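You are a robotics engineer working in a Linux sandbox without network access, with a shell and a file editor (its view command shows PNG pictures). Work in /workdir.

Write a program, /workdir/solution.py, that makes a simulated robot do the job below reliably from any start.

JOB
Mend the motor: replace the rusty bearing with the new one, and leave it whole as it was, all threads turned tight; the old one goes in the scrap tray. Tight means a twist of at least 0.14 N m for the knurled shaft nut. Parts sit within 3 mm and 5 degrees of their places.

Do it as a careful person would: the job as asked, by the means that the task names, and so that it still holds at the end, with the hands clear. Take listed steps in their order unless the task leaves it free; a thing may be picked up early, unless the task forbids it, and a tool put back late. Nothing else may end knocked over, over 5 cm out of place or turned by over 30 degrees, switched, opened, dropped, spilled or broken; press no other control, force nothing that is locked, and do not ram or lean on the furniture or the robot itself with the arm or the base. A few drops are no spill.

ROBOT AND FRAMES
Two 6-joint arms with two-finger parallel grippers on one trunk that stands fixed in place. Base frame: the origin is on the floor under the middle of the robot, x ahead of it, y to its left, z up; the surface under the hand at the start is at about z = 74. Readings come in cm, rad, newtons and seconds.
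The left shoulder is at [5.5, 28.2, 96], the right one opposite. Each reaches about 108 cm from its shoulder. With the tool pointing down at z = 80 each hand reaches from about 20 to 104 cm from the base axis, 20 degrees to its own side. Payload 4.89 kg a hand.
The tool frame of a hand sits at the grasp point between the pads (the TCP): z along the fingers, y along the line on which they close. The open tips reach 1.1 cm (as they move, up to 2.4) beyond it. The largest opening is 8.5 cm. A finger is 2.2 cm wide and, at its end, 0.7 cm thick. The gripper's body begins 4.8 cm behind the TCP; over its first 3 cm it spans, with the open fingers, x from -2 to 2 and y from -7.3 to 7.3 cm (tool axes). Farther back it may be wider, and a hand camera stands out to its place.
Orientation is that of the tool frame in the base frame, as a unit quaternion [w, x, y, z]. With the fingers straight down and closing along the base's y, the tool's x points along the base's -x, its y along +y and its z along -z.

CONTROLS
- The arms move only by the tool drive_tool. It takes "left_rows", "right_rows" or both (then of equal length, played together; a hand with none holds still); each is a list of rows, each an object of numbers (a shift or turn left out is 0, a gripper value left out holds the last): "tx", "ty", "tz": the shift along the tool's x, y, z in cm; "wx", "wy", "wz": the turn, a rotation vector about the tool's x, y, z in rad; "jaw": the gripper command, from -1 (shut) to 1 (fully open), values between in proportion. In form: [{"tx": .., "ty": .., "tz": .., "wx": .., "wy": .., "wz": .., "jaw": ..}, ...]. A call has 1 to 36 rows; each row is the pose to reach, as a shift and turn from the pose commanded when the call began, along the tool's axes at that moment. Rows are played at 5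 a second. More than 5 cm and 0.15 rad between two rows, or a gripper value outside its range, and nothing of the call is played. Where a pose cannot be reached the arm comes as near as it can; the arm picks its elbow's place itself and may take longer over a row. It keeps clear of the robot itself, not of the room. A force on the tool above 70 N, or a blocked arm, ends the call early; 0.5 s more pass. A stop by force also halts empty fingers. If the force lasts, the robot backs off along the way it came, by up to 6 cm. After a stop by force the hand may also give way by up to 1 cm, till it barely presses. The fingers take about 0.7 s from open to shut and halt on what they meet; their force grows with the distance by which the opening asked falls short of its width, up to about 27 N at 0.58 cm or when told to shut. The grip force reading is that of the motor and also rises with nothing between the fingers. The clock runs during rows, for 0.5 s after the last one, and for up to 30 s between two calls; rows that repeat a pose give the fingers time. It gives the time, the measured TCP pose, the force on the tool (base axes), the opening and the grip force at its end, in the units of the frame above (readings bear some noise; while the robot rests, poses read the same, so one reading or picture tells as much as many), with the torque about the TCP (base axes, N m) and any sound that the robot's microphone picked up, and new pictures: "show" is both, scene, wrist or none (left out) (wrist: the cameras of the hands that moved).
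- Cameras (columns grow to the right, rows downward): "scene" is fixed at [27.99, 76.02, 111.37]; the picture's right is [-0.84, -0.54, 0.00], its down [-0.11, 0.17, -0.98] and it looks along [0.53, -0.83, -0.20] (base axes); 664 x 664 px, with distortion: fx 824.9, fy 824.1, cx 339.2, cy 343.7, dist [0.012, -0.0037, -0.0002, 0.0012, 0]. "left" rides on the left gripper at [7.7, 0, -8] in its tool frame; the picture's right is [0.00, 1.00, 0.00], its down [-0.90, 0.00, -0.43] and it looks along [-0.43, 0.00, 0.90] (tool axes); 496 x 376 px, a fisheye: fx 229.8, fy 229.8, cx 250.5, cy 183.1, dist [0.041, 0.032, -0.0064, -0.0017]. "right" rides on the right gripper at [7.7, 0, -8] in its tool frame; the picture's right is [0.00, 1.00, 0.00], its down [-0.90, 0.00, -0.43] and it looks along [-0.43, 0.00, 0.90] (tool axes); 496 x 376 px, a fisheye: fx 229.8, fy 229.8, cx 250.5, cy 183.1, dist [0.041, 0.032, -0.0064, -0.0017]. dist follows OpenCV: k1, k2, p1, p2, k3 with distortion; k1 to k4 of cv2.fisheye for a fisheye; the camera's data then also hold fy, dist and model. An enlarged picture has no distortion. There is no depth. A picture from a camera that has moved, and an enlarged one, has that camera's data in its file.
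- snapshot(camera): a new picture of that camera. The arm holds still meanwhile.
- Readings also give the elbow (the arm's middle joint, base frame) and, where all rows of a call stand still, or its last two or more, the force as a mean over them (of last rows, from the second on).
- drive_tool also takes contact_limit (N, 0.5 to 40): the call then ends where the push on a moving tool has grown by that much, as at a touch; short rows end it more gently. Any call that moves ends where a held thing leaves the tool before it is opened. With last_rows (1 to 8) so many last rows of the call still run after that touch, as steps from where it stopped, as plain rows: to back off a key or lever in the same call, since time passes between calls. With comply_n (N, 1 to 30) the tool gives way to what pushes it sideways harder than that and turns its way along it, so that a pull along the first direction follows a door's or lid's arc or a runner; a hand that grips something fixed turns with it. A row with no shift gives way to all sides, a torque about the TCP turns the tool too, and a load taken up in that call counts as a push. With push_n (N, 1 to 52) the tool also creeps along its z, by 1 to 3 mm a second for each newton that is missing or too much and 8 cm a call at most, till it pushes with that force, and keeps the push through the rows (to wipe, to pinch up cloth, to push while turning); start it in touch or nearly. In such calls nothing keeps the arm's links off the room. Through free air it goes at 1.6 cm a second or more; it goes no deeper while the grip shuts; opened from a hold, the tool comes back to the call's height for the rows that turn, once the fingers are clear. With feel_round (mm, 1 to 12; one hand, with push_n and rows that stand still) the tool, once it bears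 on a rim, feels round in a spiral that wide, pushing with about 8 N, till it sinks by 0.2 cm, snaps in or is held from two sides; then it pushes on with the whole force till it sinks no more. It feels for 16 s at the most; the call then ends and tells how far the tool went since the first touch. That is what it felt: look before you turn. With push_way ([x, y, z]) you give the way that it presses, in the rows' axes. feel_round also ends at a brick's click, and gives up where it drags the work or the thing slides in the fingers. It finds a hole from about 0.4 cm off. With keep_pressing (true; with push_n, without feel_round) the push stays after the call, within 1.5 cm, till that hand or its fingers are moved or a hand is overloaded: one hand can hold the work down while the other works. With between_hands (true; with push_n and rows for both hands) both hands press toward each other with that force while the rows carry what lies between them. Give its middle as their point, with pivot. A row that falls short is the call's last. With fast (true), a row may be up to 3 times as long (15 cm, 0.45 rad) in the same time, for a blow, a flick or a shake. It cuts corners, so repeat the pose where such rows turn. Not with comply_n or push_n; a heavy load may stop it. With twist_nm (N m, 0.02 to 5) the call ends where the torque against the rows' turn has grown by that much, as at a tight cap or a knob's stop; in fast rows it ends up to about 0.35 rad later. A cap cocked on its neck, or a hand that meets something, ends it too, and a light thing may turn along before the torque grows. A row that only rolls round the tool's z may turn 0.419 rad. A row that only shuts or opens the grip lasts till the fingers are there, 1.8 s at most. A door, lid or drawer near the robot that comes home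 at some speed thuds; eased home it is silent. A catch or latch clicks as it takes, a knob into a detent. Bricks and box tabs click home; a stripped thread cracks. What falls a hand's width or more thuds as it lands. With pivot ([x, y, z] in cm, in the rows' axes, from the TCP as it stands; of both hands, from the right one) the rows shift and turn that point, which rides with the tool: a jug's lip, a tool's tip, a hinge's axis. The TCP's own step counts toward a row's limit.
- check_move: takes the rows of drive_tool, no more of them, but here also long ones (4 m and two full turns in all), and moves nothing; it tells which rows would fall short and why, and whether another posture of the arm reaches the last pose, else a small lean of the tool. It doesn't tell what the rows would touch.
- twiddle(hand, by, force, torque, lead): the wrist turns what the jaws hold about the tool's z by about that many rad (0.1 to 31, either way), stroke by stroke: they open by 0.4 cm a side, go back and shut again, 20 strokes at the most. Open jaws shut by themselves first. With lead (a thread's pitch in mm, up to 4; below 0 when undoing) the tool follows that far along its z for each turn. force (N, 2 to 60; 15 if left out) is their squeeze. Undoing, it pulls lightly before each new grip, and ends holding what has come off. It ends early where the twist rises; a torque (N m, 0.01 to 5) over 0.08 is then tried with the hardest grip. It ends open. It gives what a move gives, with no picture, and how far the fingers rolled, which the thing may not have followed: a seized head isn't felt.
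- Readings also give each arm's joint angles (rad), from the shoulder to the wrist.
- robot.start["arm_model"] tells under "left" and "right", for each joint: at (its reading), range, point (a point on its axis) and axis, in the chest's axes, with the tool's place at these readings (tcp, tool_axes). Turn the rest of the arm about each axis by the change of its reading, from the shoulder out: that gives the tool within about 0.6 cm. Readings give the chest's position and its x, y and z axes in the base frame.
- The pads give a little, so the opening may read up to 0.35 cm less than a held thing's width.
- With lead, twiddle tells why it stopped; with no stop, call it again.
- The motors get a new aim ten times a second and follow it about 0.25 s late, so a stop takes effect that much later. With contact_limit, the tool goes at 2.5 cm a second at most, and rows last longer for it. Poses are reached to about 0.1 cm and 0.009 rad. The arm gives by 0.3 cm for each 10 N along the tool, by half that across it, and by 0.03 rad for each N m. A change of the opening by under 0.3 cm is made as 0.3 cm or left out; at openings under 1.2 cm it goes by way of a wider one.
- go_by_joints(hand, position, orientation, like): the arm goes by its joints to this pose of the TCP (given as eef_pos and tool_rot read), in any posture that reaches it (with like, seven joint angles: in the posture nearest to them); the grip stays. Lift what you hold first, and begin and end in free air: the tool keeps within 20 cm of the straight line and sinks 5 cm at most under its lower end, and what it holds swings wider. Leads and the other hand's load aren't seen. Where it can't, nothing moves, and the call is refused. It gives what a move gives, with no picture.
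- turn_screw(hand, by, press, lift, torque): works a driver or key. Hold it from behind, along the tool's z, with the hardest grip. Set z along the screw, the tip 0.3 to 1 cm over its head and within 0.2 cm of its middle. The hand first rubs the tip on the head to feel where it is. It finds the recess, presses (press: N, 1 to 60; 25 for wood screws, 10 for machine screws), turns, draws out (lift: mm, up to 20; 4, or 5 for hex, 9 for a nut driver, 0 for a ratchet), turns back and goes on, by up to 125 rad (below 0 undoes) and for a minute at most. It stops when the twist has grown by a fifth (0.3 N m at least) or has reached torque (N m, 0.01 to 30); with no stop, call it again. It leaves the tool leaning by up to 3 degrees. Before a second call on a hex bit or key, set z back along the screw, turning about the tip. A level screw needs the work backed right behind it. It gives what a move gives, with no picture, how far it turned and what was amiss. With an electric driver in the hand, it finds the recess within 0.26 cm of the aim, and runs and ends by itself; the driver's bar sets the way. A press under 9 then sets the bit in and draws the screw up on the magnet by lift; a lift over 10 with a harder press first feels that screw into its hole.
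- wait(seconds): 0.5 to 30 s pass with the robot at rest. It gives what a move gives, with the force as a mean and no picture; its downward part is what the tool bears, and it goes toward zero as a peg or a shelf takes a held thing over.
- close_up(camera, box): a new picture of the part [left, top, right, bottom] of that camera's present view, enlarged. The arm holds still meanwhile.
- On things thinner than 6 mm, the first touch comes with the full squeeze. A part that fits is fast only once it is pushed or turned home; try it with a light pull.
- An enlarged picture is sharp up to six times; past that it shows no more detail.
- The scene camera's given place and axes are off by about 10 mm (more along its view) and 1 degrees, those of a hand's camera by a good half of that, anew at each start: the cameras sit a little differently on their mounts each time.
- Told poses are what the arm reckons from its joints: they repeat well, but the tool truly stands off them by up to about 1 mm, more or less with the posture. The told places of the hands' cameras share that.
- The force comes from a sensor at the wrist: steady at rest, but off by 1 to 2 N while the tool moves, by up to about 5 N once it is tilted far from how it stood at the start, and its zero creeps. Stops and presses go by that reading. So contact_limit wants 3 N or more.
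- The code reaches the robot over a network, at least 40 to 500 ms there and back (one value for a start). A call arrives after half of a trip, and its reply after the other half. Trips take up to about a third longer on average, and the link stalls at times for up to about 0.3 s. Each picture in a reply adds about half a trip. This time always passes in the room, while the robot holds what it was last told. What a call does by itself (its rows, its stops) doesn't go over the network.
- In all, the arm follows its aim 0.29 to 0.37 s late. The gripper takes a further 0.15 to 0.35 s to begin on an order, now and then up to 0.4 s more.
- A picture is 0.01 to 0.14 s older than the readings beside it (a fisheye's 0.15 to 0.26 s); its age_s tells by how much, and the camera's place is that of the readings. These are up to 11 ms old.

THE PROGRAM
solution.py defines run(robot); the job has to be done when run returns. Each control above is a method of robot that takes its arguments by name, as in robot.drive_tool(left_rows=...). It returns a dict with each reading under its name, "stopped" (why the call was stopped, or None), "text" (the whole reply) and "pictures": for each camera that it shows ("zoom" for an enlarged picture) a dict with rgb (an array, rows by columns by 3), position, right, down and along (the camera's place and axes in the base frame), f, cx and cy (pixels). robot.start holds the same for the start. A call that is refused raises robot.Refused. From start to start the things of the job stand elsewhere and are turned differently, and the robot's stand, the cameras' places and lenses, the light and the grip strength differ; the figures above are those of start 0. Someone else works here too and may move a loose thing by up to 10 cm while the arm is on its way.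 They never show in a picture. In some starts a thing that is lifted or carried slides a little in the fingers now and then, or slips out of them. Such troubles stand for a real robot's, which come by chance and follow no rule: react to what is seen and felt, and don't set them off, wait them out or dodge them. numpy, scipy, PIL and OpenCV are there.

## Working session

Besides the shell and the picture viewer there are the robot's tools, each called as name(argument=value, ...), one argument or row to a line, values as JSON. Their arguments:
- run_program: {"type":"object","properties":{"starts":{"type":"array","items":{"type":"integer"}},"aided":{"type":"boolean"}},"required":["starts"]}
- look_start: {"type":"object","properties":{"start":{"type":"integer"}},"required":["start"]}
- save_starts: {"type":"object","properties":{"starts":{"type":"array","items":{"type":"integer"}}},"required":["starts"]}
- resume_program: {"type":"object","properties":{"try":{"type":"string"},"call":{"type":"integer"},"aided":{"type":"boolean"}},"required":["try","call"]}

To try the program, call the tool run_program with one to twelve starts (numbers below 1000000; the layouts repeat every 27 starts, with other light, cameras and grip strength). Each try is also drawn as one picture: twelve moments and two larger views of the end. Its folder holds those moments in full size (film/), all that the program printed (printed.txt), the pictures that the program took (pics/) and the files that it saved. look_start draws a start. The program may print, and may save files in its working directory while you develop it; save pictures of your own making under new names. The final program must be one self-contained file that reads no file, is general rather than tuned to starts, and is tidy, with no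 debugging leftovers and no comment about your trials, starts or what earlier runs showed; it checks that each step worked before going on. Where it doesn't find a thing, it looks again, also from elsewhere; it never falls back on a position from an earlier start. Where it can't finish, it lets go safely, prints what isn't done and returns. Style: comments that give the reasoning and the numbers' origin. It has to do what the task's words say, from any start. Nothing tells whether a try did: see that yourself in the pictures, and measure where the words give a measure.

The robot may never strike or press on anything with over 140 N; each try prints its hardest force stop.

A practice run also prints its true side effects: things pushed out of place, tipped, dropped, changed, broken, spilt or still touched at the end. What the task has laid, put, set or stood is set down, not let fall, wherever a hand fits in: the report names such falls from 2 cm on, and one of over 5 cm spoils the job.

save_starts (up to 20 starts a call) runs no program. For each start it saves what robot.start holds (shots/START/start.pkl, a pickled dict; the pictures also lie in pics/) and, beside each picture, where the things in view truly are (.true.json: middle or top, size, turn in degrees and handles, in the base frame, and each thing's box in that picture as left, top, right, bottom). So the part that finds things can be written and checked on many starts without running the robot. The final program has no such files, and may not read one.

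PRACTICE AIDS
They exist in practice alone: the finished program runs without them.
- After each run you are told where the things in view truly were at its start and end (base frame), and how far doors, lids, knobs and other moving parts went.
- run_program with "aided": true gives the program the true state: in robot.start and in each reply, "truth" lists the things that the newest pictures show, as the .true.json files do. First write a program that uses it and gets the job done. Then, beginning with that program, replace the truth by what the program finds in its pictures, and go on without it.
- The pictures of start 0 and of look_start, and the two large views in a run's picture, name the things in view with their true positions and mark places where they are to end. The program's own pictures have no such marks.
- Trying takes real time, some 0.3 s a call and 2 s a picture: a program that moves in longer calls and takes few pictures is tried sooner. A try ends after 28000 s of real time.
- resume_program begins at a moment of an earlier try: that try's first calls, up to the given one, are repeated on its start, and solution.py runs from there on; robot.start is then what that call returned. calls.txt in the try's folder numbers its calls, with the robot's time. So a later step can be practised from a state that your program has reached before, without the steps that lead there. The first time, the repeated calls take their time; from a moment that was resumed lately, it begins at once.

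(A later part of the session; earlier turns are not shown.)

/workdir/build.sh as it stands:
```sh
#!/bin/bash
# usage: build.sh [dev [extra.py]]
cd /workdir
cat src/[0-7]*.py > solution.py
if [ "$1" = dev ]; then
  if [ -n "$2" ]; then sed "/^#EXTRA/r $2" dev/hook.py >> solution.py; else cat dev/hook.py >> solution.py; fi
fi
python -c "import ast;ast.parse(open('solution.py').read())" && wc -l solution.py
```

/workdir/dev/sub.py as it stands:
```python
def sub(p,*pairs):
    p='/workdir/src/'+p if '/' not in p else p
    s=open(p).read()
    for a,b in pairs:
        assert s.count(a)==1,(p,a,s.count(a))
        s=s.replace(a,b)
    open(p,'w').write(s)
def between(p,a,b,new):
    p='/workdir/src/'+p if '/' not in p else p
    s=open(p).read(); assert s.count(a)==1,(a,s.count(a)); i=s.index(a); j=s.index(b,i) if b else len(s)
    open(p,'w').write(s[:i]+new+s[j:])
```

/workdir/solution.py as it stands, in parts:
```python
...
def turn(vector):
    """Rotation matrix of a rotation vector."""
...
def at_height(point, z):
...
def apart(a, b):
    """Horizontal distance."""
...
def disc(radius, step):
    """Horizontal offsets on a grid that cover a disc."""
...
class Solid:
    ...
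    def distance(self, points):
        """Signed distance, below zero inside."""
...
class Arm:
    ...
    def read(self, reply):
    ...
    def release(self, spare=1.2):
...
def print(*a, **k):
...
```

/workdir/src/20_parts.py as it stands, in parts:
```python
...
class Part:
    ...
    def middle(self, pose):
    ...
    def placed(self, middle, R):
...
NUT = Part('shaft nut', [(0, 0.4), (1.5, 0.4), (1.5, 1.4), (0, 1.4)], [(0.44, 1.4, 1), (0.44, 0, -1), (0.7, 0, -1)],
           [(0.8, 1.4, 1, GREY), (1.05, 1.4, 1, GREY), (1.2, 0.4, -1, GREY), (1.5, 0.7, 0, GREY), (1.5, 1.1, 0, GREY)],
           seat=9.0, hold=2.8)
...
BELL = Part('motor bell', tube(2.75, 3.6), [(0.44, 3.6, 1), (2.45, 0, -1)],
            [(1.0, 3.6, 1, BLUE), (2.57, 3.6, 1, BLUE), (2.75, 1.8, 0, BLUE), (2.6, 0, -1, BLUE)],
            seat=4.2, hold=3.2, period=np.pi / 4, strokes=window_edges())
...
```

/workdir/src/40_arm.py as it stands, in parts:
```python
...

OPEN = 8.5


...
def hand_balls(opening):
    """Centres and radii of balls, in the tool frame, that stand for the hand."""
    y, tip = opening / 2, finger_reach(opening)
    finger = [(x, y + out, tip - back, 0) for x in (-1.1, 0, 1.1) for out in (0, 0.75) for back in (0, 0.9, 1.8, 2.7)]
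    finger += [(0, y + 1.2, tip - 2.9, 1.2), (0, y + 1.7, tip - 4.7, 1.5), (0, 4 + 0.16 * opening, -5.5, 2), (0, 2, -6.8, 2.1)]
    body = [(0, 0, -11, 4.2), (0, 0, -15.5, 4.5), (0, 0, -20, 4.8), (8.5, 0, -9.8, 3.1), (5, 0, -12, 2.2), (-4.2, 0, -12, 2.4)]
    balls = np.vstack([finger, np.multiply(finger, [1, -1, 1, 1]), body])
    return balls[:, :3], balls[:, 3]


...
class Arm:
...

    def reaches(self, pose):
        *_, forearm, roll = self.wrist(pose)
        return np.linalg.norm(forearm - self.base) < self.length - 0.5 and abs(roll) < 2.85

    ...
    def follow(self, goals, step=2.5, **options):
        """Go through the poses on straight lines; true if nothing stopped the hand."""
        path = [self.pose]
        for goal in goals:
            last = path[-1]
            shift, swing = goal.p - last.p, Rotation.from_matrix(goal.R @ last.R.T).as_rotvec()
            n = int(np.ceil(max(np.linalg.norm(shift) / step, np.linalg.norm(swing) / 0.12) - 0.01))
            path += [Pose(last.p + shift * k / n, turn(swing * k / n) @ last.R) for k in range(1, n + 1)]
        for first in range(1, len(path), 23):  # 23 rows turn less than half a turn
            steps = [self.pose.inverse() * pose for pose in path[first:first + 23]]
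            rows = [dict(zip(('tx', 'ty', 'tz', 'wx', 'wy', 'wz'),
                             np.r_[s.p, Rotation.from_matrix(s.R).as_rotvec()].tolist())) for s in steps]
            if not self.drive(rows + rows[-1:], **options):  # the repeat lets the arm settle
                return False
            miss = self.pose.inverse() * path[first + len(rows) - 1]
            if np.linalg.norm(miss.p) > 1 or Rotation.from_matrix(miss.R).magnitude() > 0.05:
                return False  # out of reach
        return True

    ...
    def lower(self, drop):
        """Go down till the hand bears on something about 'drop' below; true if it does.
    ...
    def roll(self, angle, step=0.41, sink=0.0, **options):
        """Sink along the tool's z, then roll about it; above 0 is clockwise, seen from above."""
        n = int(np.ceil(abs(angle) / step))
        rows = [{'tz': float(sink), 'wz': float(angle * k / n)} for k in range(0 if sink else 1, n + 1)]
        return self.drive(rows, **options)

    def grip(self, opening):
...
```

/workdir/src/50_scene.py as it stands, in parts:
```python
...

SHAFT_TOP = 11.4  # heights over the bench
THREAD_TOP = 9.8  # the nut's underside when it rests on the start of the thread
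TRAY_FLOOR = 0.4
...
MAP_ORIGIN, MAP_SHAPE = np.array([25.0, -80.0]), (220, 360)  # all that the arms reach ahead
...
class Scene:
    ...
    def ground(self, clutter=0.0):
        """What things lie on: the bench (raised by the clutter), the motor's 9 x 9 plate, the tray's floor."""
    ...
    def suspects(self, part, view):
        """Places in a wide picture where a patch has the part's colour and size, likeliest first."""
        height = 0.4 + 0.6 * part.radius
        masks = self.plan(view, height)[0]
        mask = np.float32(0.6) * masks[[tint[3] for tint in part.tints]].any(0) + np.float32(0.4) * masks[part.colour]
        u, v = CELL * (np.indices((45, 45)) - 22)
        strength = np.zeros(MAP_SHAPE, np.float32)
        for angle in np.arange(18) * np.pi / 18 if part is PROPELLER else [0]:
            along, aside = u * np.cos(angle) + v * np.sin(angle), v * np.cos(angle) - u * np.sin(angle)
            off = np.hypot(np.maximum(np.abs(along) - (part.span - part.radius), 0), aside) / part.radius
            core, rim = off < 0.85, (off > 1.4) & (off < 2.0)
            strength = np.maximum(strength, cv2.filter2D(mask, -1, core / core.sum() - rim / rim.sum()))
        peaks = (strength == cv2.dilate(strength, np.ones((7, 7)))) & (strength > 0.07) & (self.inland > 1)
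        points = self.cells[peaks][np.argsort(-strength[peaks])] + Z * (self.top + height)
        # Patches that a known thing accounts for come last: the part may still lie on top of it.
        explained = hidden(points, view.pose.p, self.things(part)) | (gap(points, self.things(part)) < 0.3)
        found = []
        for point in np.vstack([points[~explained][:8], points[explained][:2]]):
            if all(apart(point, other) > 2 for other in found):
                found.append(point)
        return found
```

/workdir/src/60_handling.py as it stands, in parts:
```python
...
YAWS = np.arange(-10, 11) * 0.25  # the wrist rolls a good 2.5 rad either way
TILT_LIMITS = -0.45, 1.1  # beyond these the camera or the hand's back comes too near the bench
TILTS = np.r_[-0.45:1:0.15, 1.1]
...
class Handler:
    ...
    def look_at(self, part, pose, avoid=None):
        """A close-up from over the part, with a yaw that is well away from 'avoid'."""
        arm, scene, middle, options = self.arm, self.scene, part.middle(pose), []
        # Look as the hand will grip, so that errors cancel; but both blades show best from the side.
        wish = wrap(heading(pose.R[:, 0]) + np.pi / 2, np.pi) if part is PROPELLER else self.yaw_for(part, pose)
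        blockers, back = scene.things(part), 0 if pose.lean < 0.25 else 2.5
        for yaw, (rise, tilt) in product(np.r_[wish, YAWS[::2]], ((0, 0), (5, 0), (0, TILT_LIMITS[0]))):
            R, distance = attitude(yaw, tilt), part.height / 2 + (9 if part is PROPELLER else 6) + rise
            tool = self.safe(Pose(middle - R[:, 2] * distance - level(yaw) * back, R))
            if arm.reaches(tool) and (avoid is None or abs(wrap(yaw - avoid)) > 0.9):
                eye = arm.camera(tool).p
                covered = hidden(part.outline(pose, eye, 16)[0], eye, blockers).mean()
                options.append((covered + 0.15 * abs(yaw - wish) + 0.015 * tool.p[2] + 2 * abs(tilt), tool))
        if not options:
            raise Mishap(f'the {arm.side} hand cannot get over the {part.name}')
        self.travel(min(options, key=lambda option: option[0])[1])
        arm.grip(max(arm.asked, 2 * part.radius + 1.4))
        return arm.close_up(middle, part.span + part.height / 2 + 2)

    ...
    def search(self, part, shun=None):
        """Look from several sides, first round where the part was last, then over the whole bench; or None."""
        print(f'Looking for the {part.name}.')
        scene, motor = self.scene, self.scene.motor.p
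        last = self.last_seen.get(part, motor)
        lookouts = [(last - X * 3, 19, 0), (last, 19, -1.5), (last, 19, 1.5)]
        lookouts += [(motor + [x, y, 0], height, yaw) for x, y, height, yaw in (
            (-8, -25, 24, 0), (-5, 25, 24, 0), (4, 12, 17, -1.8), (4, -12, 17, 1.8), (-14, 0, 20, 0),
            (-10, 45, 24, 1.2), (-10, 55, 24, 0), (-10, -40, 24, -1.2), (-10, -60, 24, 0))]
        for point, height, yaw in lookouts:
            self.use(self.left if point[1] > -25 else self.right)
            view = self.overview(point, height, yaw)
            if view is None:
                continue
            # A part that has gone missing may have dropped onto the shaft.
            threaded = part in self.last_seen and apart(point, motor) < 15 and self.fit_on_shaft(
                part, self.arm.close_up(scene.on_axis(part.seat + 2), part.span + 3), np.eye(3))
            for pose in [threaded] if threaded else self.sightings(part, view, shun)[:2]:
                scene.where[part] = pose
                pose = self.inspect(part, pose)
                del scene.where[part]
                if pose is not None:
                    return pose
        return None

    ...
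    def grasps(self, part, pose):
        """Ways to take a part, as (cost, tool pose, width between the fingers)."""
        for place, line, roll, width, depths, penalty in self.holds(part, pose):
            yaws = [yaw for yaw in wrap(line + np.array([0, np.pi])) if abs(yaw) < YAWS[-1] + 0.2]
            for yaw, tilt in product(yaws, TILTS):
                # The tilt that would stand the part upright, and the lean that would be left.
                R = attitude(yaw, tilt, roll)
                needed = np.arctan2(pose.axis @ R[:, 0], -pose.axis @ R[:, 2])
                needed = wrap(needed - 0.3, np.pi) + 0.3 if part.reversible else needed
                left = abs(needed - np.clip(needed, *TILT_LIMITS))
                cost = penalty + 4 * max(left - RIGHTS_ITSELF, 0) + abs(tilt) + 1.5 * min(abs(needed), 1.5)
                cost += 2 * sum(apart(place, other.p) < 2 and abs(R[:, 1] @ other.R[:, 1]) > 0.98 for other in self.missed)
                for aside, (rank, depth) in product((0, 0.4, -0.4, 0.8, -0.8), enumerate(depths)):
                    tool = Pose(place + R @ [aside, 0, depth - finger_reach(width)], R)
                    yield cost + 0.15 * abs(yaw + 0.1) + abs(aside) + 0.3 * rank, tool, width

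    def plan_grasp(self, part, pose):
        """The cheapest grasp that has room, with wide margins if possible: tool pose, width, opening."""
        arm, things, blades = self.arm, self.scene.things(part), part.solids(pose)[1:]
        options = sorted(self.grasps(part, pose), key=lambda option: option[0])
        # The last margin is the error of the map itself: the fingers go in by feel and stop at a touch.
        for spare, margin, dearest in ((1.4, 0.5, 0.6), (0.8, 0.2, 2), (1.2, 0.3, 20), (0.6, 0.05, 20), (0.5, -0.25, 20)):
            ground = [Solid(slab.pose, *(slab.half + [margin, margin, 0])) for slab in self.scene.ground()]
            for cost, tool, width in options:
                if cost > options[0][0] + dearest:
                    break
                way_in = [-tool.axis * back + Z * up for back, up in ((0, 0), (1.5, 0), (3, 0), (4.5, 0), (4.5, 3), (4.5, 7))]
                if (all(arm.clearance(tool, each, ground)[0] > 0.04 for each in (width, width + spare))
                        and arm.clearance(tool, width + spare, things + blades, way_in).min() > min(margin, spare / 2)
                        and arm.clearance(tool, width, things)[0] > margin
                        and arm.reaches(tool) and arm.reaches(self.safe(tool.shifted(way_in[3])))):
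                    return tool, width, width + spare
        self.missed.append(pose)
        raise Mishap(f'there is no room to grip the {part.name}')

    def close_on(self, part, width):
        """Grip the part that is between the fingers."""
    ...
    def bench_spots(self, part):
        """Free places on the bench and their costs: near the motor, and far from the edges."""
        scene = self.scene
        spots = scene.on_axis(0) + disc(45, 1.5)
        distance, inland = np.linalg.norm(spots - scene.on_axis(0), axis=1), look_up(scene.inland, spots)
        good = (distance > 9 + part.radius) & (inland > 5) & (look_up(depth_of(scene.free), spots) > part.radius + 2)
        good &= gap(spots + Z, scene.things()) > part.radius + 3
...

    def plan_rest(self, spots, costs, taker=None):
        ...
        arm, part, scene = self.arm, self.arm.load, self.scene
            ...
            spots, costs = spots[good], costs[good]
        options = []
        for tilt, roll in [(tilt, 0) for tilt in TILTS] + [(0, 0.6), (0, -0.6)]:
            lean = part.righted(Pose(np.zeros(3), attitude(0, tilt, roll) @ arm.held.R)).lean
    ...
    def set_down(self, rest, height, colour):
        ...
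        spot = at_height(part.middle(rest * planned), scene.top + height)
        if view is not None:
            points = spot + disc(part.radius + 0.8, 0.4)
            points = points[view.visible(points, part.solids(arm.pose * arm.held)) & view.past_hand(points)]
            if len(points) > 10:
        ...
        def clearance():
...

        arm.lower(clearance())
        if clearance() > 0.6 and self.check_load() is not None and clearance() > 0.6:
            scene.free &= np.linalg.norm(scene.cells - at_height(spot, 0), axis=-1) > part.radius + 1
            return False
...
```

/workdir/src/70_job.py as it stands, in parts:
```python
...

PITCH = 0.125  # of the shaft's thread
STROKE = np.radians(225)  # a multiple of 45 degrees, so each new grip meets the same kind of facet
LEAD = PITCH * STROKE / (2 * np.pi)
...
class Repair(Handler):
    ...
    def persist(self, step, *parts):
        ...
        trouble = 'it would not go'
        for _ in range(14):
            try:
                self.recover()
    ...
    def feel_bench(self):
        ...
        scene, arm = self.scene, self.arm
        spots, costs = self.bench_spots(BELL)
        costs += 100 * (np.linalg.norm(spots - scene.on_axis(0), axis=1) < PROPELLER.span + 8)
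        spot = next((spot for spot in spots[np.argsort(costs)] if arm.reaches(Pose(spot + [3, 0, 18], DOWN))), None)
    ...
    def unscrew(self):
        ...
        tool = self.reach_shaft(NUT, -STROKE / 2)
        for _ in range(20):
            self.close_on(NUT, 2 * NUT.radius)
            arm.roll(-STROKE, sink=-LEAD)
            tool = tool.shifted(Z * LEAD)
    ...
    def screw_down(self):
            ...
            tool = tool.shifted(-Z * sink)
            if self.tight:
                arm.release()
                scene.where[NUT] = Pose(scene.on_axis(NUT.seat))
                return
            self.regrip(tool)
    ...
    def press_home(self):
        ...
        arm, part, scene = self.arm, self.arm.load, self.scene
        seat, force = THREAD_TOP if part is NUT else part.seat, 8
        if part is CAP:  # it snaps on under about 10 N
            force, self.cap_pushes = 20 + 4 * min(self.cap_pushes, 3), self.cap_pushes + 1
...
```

View /workdir/runs/023_start166/film.png

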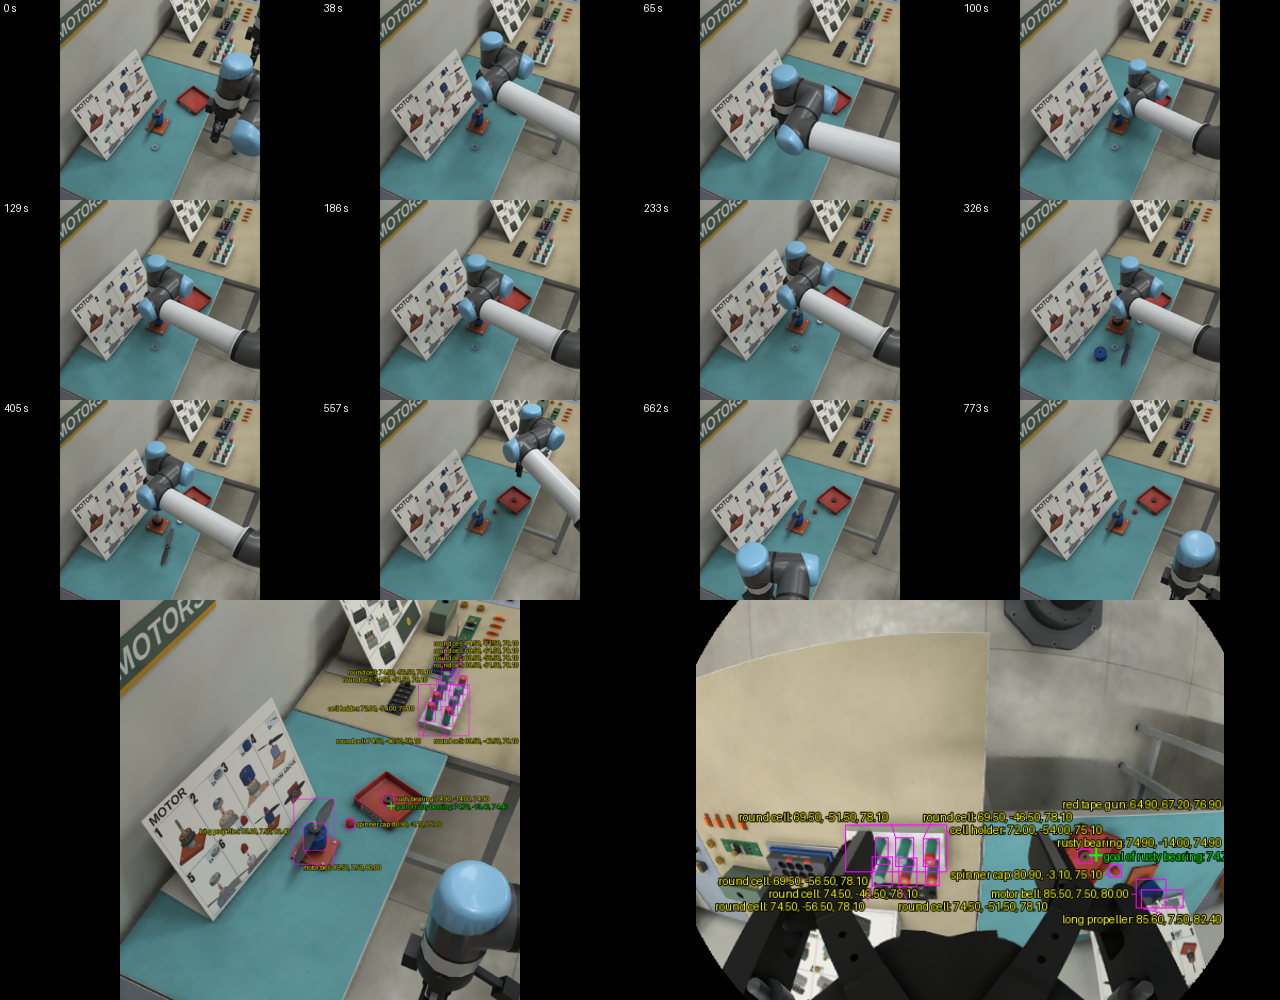

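```bash
cd /workdir; cp -r src dev/src_bak3; ./build.sh; python - <<'E'
import ast,re,collections
src=open('solution.py').read(); tree=ast.parse(src)
names=collections.Counter(re.findall(r'[A-Za-z_][A-Za-z_0-9]*',src))
for n in ast.walk(tree):
    if isinstance(n,(ast.FunctionDef,ast.ClassDef)) and names[n.name]<2: print('unused def',n.name)
    if isinstance(n,ast.Name) and isinstance(n.ctx,ast.Store) and names[n.id]<2: print('unused name',n.id,n.lineno)
    if isinstance(n,ast.Attribute) and isinstance(n.ctx,ast.Store) and names[n.attr]<2: print('unused attr',n.attr,n.lineno)
for f in ast.walk(tree):
    if isinstance(f,ast.FunctionDef):
        loads={n.id for n in ast.walk(f) if isinstance(n,ast.Name) and isinstance(n.ctx,ast.Load)}
        for n in ast.walk(f):
            if isinstance(n,ast.Name) and isinstance(n.ctx,ast.Store) and n.id not in loads and n.id!='_': print('unused local',f.name,n.id,n.lineno)
        for a in f.args.args:
            if a.arg not in loads and a.arg!='self': print('unused arg',f.name,a.arg)
L=src.split('\n'); print('max line',max(map(len,L)), sum(len(l)>120 for l in L))
for i,l in enumerate(L):
    if len(l)>120: print(i+1,len(l),l.strip()[:150])
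E
grep -n -i "truth\|open(\|pickle\|debug\|trial\|start [0-9]\|import " solution.py
```

```text
1744 solution.py
unused def __call__
unused def __mul__
max line 129 9
273 129 BLADE = [(1.4, 0.73, 0.37), (3, 1.13, 0.46), (5, 1.3, 0.4), (6.5, 1.16, 0.3), (8, 1.02, 0.2), (9.5, 0.58, 0.08), (10, 0.2, 0.03)]
578 127 finger += [(0, y + 1.2, tip - 2.9, 1.2), (0, y + 1.7, tip - 4.7, 1.5), (0, 4 + 0.16 * opening, -5.5, 2), (0, 2, -6.8, 2.1)]
579 127 body = [(0, 0, -11, 4.2), (0, 0, -15.5, 4.5), (0, 0, -20, 4.8), (8.5, 0, -9.8, 3.1), (5, 0, -12, 2.2), (-4.2, 0, -12, 2.4)]
805 128 return max(slab.pose.p[2] + slab.half[2] for slab in self.ground() if slab.distance(at_height(point, self.top - 1)) < 0)
1189 121 yield middle, line + skew, roll, part.height if on_side else width, depths, 3 * abs(skew) + 4 * abs(roll)
1213 123 cost += 2 * sum(apart(place, other.p) < 2 and abs(R[:, 1] @ other.R[:, 1]) > 0.98 for other in self.missed)
1223 122 for spare, margin, dearest in ((1.4, 0.5, 0.6), (0.8, 0.2, 2), (1.2, 0.3, 20), (0.6, 0.05, 20), (0.5, -0.25, 20)):
1228 126 way_in = [-tool.axis * back + Z * up for back, up in ((0, 0), (1.5, 0), (3, 0), (4.5, 0), (4.5, 3), (4.5, 7))]
1248 122 arm.load, arm.held = part, part.placed(part.middle(held) * [1, 0, 1], turn(np.cross(held.axis, squared)) @ held.R)
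8:from itertools import product
10:import cv2
11:import numpy as np
12:from scipy.optimize import least_squares
13:from scipy.spatial.transform import Rotation
```

```bash
cd /workdir; cp solution.py dev/before_tidy.py; python - <<'E'
import sys; sys.path.insert(0,'dev')
from sub import sub
sub('src/20_parts.py',
("""BLADE = [(1.4, 0.73, 0.37), (3, 1.13, 0.46), (5, 1.3, 0.4), (6.5, 1.16, 0.3), (8, 1.02, 0.2), (9.5, 0.58, 0.08), (10, 0.2, 0.03)]
""","""BLADE = [(1.4, 0.73, 0.37), (3, 1.13, 0.46), (5, 1.3, 0.4), (6.5, 1.16, 0.3),
         (8, 1.02, 0.2), (9.5, 0.58, 0.08), (10, 0.2, 0.03)]
"""))
sub('src/40_arm.py',
("""OPEN = 8.5
""","""OPEN = 8.5  # the gripper's largest opening
"""),
('''    """Centres and radii of balls, in the tool frame, that stand for the hand."""
''','''    """Centres and radii of balls, in the tool frame, that stand for the hand.

    Fingers and palm follow the gripper's given sizes; body and camera are drawn generously.
    """
'''),
("""    finger += [(0, y + 1.2, tip - 2.9, 1.2), (0, y + 1.7, tip - 4.7, 1.5), (0, 4 + 0.16 * opening, -5.5, 2), (0, 2, -6.8, 2.1)]
    body = [(0, 0, -11, 4.2), (0, 0, -15.5, 4.5), (0, 0, -20, 4.8), (8.5, 0, -9.8, 3.1), (5, 0, -12, 2.2), (-4.2, 0, -12, 2.4)]
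""","""    finger += [(0, y + 1.2, tip - 2.9, 1.2), (0, y + 1.7, tip - 4.7, 1.5),
               (0, 4 + 0.16 * opening, -5.5, 2), (0, 2, -6.8, 2.1)]
    body = [(0, 0, -11, 4.2), (0, 0, -15.5, 4.5), (0, 0, -20, 4.8),
            (8.5, 0, -9.8, 3.1), (5, 0, -12, 2.2), (-4.2, 0, -12, 2.4)]
"""),
('''    def reaches(self, pose):
''','''    def reaches(self, pose):
        """Within the stretched arm and the last joint's half turn, with a little to spare."""
'''),
('''        """Go through the poses on straight lines; true if nothing stopped the hand."""
''','''        """Go through the poses on straight lines; true if nothing stopped the hand.

        Rows keep well inside the allowed 5 cm and 0.15 rad, so the arm follows them closely.
        """
'''),
('''        """Sink along the tool's z, then roll about it; above 0 is clockwise, seen from above."""
''','''        """Sink along the tool's z, then roll about it; above 0 is clockwise, seen from above.

        A row that only rolls may turn 0.419 rad.
        """
'''))
sub('src/50_scene.py',
("""SHAFT_TOP = 11.4  # heights over the bench
""","""# Heights over the bench, measured in close-ups and by touch.
SHAFT_TOP = 11.4
"""),
("""        return max(slab.pose.p[2] + slab.half[2] for slab in self.ground() if slab.distance(at_height(point, self.top - 1)) < 0)
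""","""        below = at_height(point, self.top - 1)
        return max(slab.pose.p[2] + slab.half[2] for slab in self.ground() if slab.distance(below) < 0)
"""),
("""        strength = np.zeros(MAP_SHAPE, np.float32)
""","""        strength = np.zeros(MAP_SHAPE, np.float32)  # colour inside the part's outline, less that round it
"""))
sub('src/60_handling.py',
("""                yield middle, line + skew, roll, part.height if on_side else width, depths, 3 * abs(skew) + 4 * abs(roll)
""","""                cost = 3 * abs(skew) + 4 * abs(roll)
                yield middle, line + skew, roll, part.height if on_side else width, depths, cost
"""),
("""                cost += 2 * sum(apart(place, other.p) < 2 and abs(R[:, 1] @ other.R[:, 1]) > 0.98 for other in self.missed)
""","""                cost += 2 * sum(apart(place, other.p) < 2 and abs(R[:, 1] @ other.R[:, 1]) > 0.98
                                for other in self.missed)
"""),
('''        """Ways to take a part, as (cost, tool pose, width between the fingers)."""
''','''        """Ways to take a part, as (cost, tool pose, width between the fingers).

        The costs only rank them: upright, centred and deep is best, and a grip that has just
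        failed gives way to others.
        """
'''),
("""        # The last margin is the error of the map itself: the fingers go in by feel and stop at a touch.
        for spare, margin, dearest in ((1.4, 0.5, 0.6), (0.8, 0.2, 2), (1.2, 0.3, 20), (0.6, 0.05, 20), (0.5, -0.25, 20)):
""","""        # Spare opening, margin to other things, and how much dearer than the best a grasp may be.
        # The last margin is the error of the map itself: the fingers go in by feel and stop at a touch.
        demands = (1.4, 0.5, 0.6), (0.8, 0.2, 2), (1.2, 0.3, 20), (0.6, 0.05, 20), (0.5, -0.25, 20)
        retreat = (0, 0), (1.5, 0), (3, 0), (4.5, 0), (4.5, 3), (4.5, 7)  # back along the fingers, then up
        for spare, margin, dearest in demands:
"""),
("""for back, up in ((0, 0), (1.5, 0), (3, 0), (4.5, 0), (4.5, 3), (4.5, 7))]
""","""for back, up in retreat]
"""),
("""        arm.load, arm.held = part, part.placed(part.middle(held) * [1, 0, 1], turn(np.cross(held.axis, squared)) @ held.R)
""","""        arm.load = part
        arm.held = part.placed(part.middle(held) * [1, 0, 1], turn(np.cross(held.axis, squared)) @ held.R)
"""),
("""        for yaw, (rise, tilt) in product(np.r_[wish, YAWS[::2]], ((0, 0), (5, 0), (0, TILT_LIMITS[0]))):
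""","""        # From 6 cm a part shows large and just ahead of the fingertips; the blades need 9 to fit in.
        for yaw, (rise, tilt) in product(np.r_[wish, YAWS[::2]], ((0, 0), (5, 0), (0, TILT_LIMITS[0]))):
"""),
("""        last = self.last_seen.get(part, motor)
""","""        last = self.last_seen.get(part, motor)
        # Place, height and yaw: the turned views see behind the motor and the tray's walls.
"""),
("""        good = (distance > 9 + part.radius)""","""        # The plate's corners reach 6.4 out, and the fingers need room beside a part.
        good = (distance > 9 + part.radius)"""),
("""        options = []
        for tilt, roll in [(tilt, 0) for tilt in TILTS]""","""        options = []  # costs count as centimetres of way; a lean that may topple it outweighs all else
        for tilt, roll in [(tilt, 0) for tilt in TILTS]"""),
("""        if view is not None:
            points = spot + disc(part.radius + 0.8, 0.4)
""","""        if view is not None:  # someone may have put something there meanwhile
            points = spot + disc(part.radius + 0.8, 0.4)
"""),
("""        arm.lower(clearance())
        if clearance() > 0.6""","""        arm.lower(clearance())
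        # A touch that comes early means that the part has slid, or else that something is in the way.
        if clearance() > 0.6"""))
sub('src/70_job.py',
("""PITCH = 0.125  # of the shaft's thread
""","""PITCH = 0.125  # the shaft is 0.8 thick, so its thread is M8
"""),
("""        for _ in range(14):
            try:""","""        for _ in range(14):  # a step takes up to four rounds, and each mishap two more
            try:"""),
("""        spots, costs = self.bench_spots(BELL)
        costs += 100""","""        spots, costs = self.bench_spots(BELL)  # room for the bell is room for the fingers, if clear of the blades
        costs += 100"""),
("""        for _ in range(20):
            self.close_on(NUT, 2 * NUT.radius)
            arm.roll(-STROKE""","""        for _ in range(20):  # 0.8 cm of thread are about 11 strokes
            self.close_on(NUT, 2 * NUT.radius)
            arm.roll(-STROKE"""),
("""        seat, force = THREAD_TOP if part is NUT else part.seat, 8
""","""        seat, force = THREAD_TOP if part is NUT else part.seat, 8  # the push that feeling round uses
"""))
E
./build.sh; diff dev/before_tidy.py solution.py | grep -c '^[<>]'; awk 'length>120' solution.py; python - <<'E'
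import ast,difflib
def norm(f):
    t=ast.parse(open(f).read())
    for n in ast.walk(t):
        if isinstance(n,(ast.FunctionDef,ast.ClassDef,ast.Module)) and ast.get_docstring(n): n.body=n.body[1:]
    return ast.unparse(t).split('\n')
print('\n'.join(l for l in difflib.unified_diff(norm('/workdir/dev/before_tidy.py'),norm('/workdir/solution.py'),lineterm='',n=0) if l[:2]!='@@'))
E
grep -c "unscrew/roll" runs/023_start16[7-9]/log.txt; python -c "import solution; print('ok')"
```

```text
1773 solution.py
75
--- 
+++ 
-        return max((slab.pose.p[2] + slab.half[2] for slab in self.ground() if slab.distance(at_height(point, self.top - 1)) < 0))
+        below = at_height(point, self.top - 1)
+        return max((slab.pose.p[2] + slab.half[2] for slab in self.ground() if slab.distance(below) < 0))
-                yield (middle, line + skew, roll, part.height if on_side else width, depths, 3 * abs(skew) + 4 * abs(roll))
+                cost = 3 * abs(skew) + 4 * abs(roll)
+                yield (middle, line + skew, roll, part.height if on_side else width, depths, cost)
-        for spare, margin, dearest in ((1.4, 0.5, 0.6), (0.8, 0.2, 2), (1.2, 0.3, 20), (0.6, 0.05, 20), (0.5, -0.25, 20)):
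+        demands = ((1.4, 0.5, 0.6), (0.8, 0.2, 2), (1.2, 0.3, 20), (0.6, 0.05, 20), (0.5, -0.25, 20))
+        retreat = ((0, 0), (1.5, 0), (3, 0), (4.5, 0), (4.5, 3), (4.5, 7))
+        for spare, margin, dearest in demands:
-                way_in = [-tool.axis * back + Z * up for back, up in ((0, 0), (1.5, 0), (3, 0), (4.5, 0), (4.5, 3), (4.5, 7))]
+                way_in = [-tool.axis * back + Z * up for back, up in retreat]
-        arm.load, arm.held = (part, part.placed(part.middle(held) * [1, 0, 1], turn(np.cross(held.axis, squared)) @ held.R))
+        arm.load = part
+        arm.held = part.placed(part.middle(held) * [1, 0, 1], turn(np.cross(held.axis, squared)) @ held.R)
runs/023_start167/log.txt:10
runs/023_start168/log.txt:10
runs/023_start169/log.txt:10
ok
```

```bash
cd /workdir; python - <<'E'
import sys; sys.path.insert(0,'dev')
from sub import sub
sub('src/70_job.py',
("""            if self.tight:
                arm.release()
""","""            if self.tight:
                print(f'The nut is tight at {arm.twist - zero:.2f} N m.')
                arm.release()
"""))
E
./build.sh; python -c "import solution; print('ok')"; md5sum solution.py
```

```text
1774 solution.py
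ok
93368cd89130e3037c9738ff43ca0287  solution.py
```

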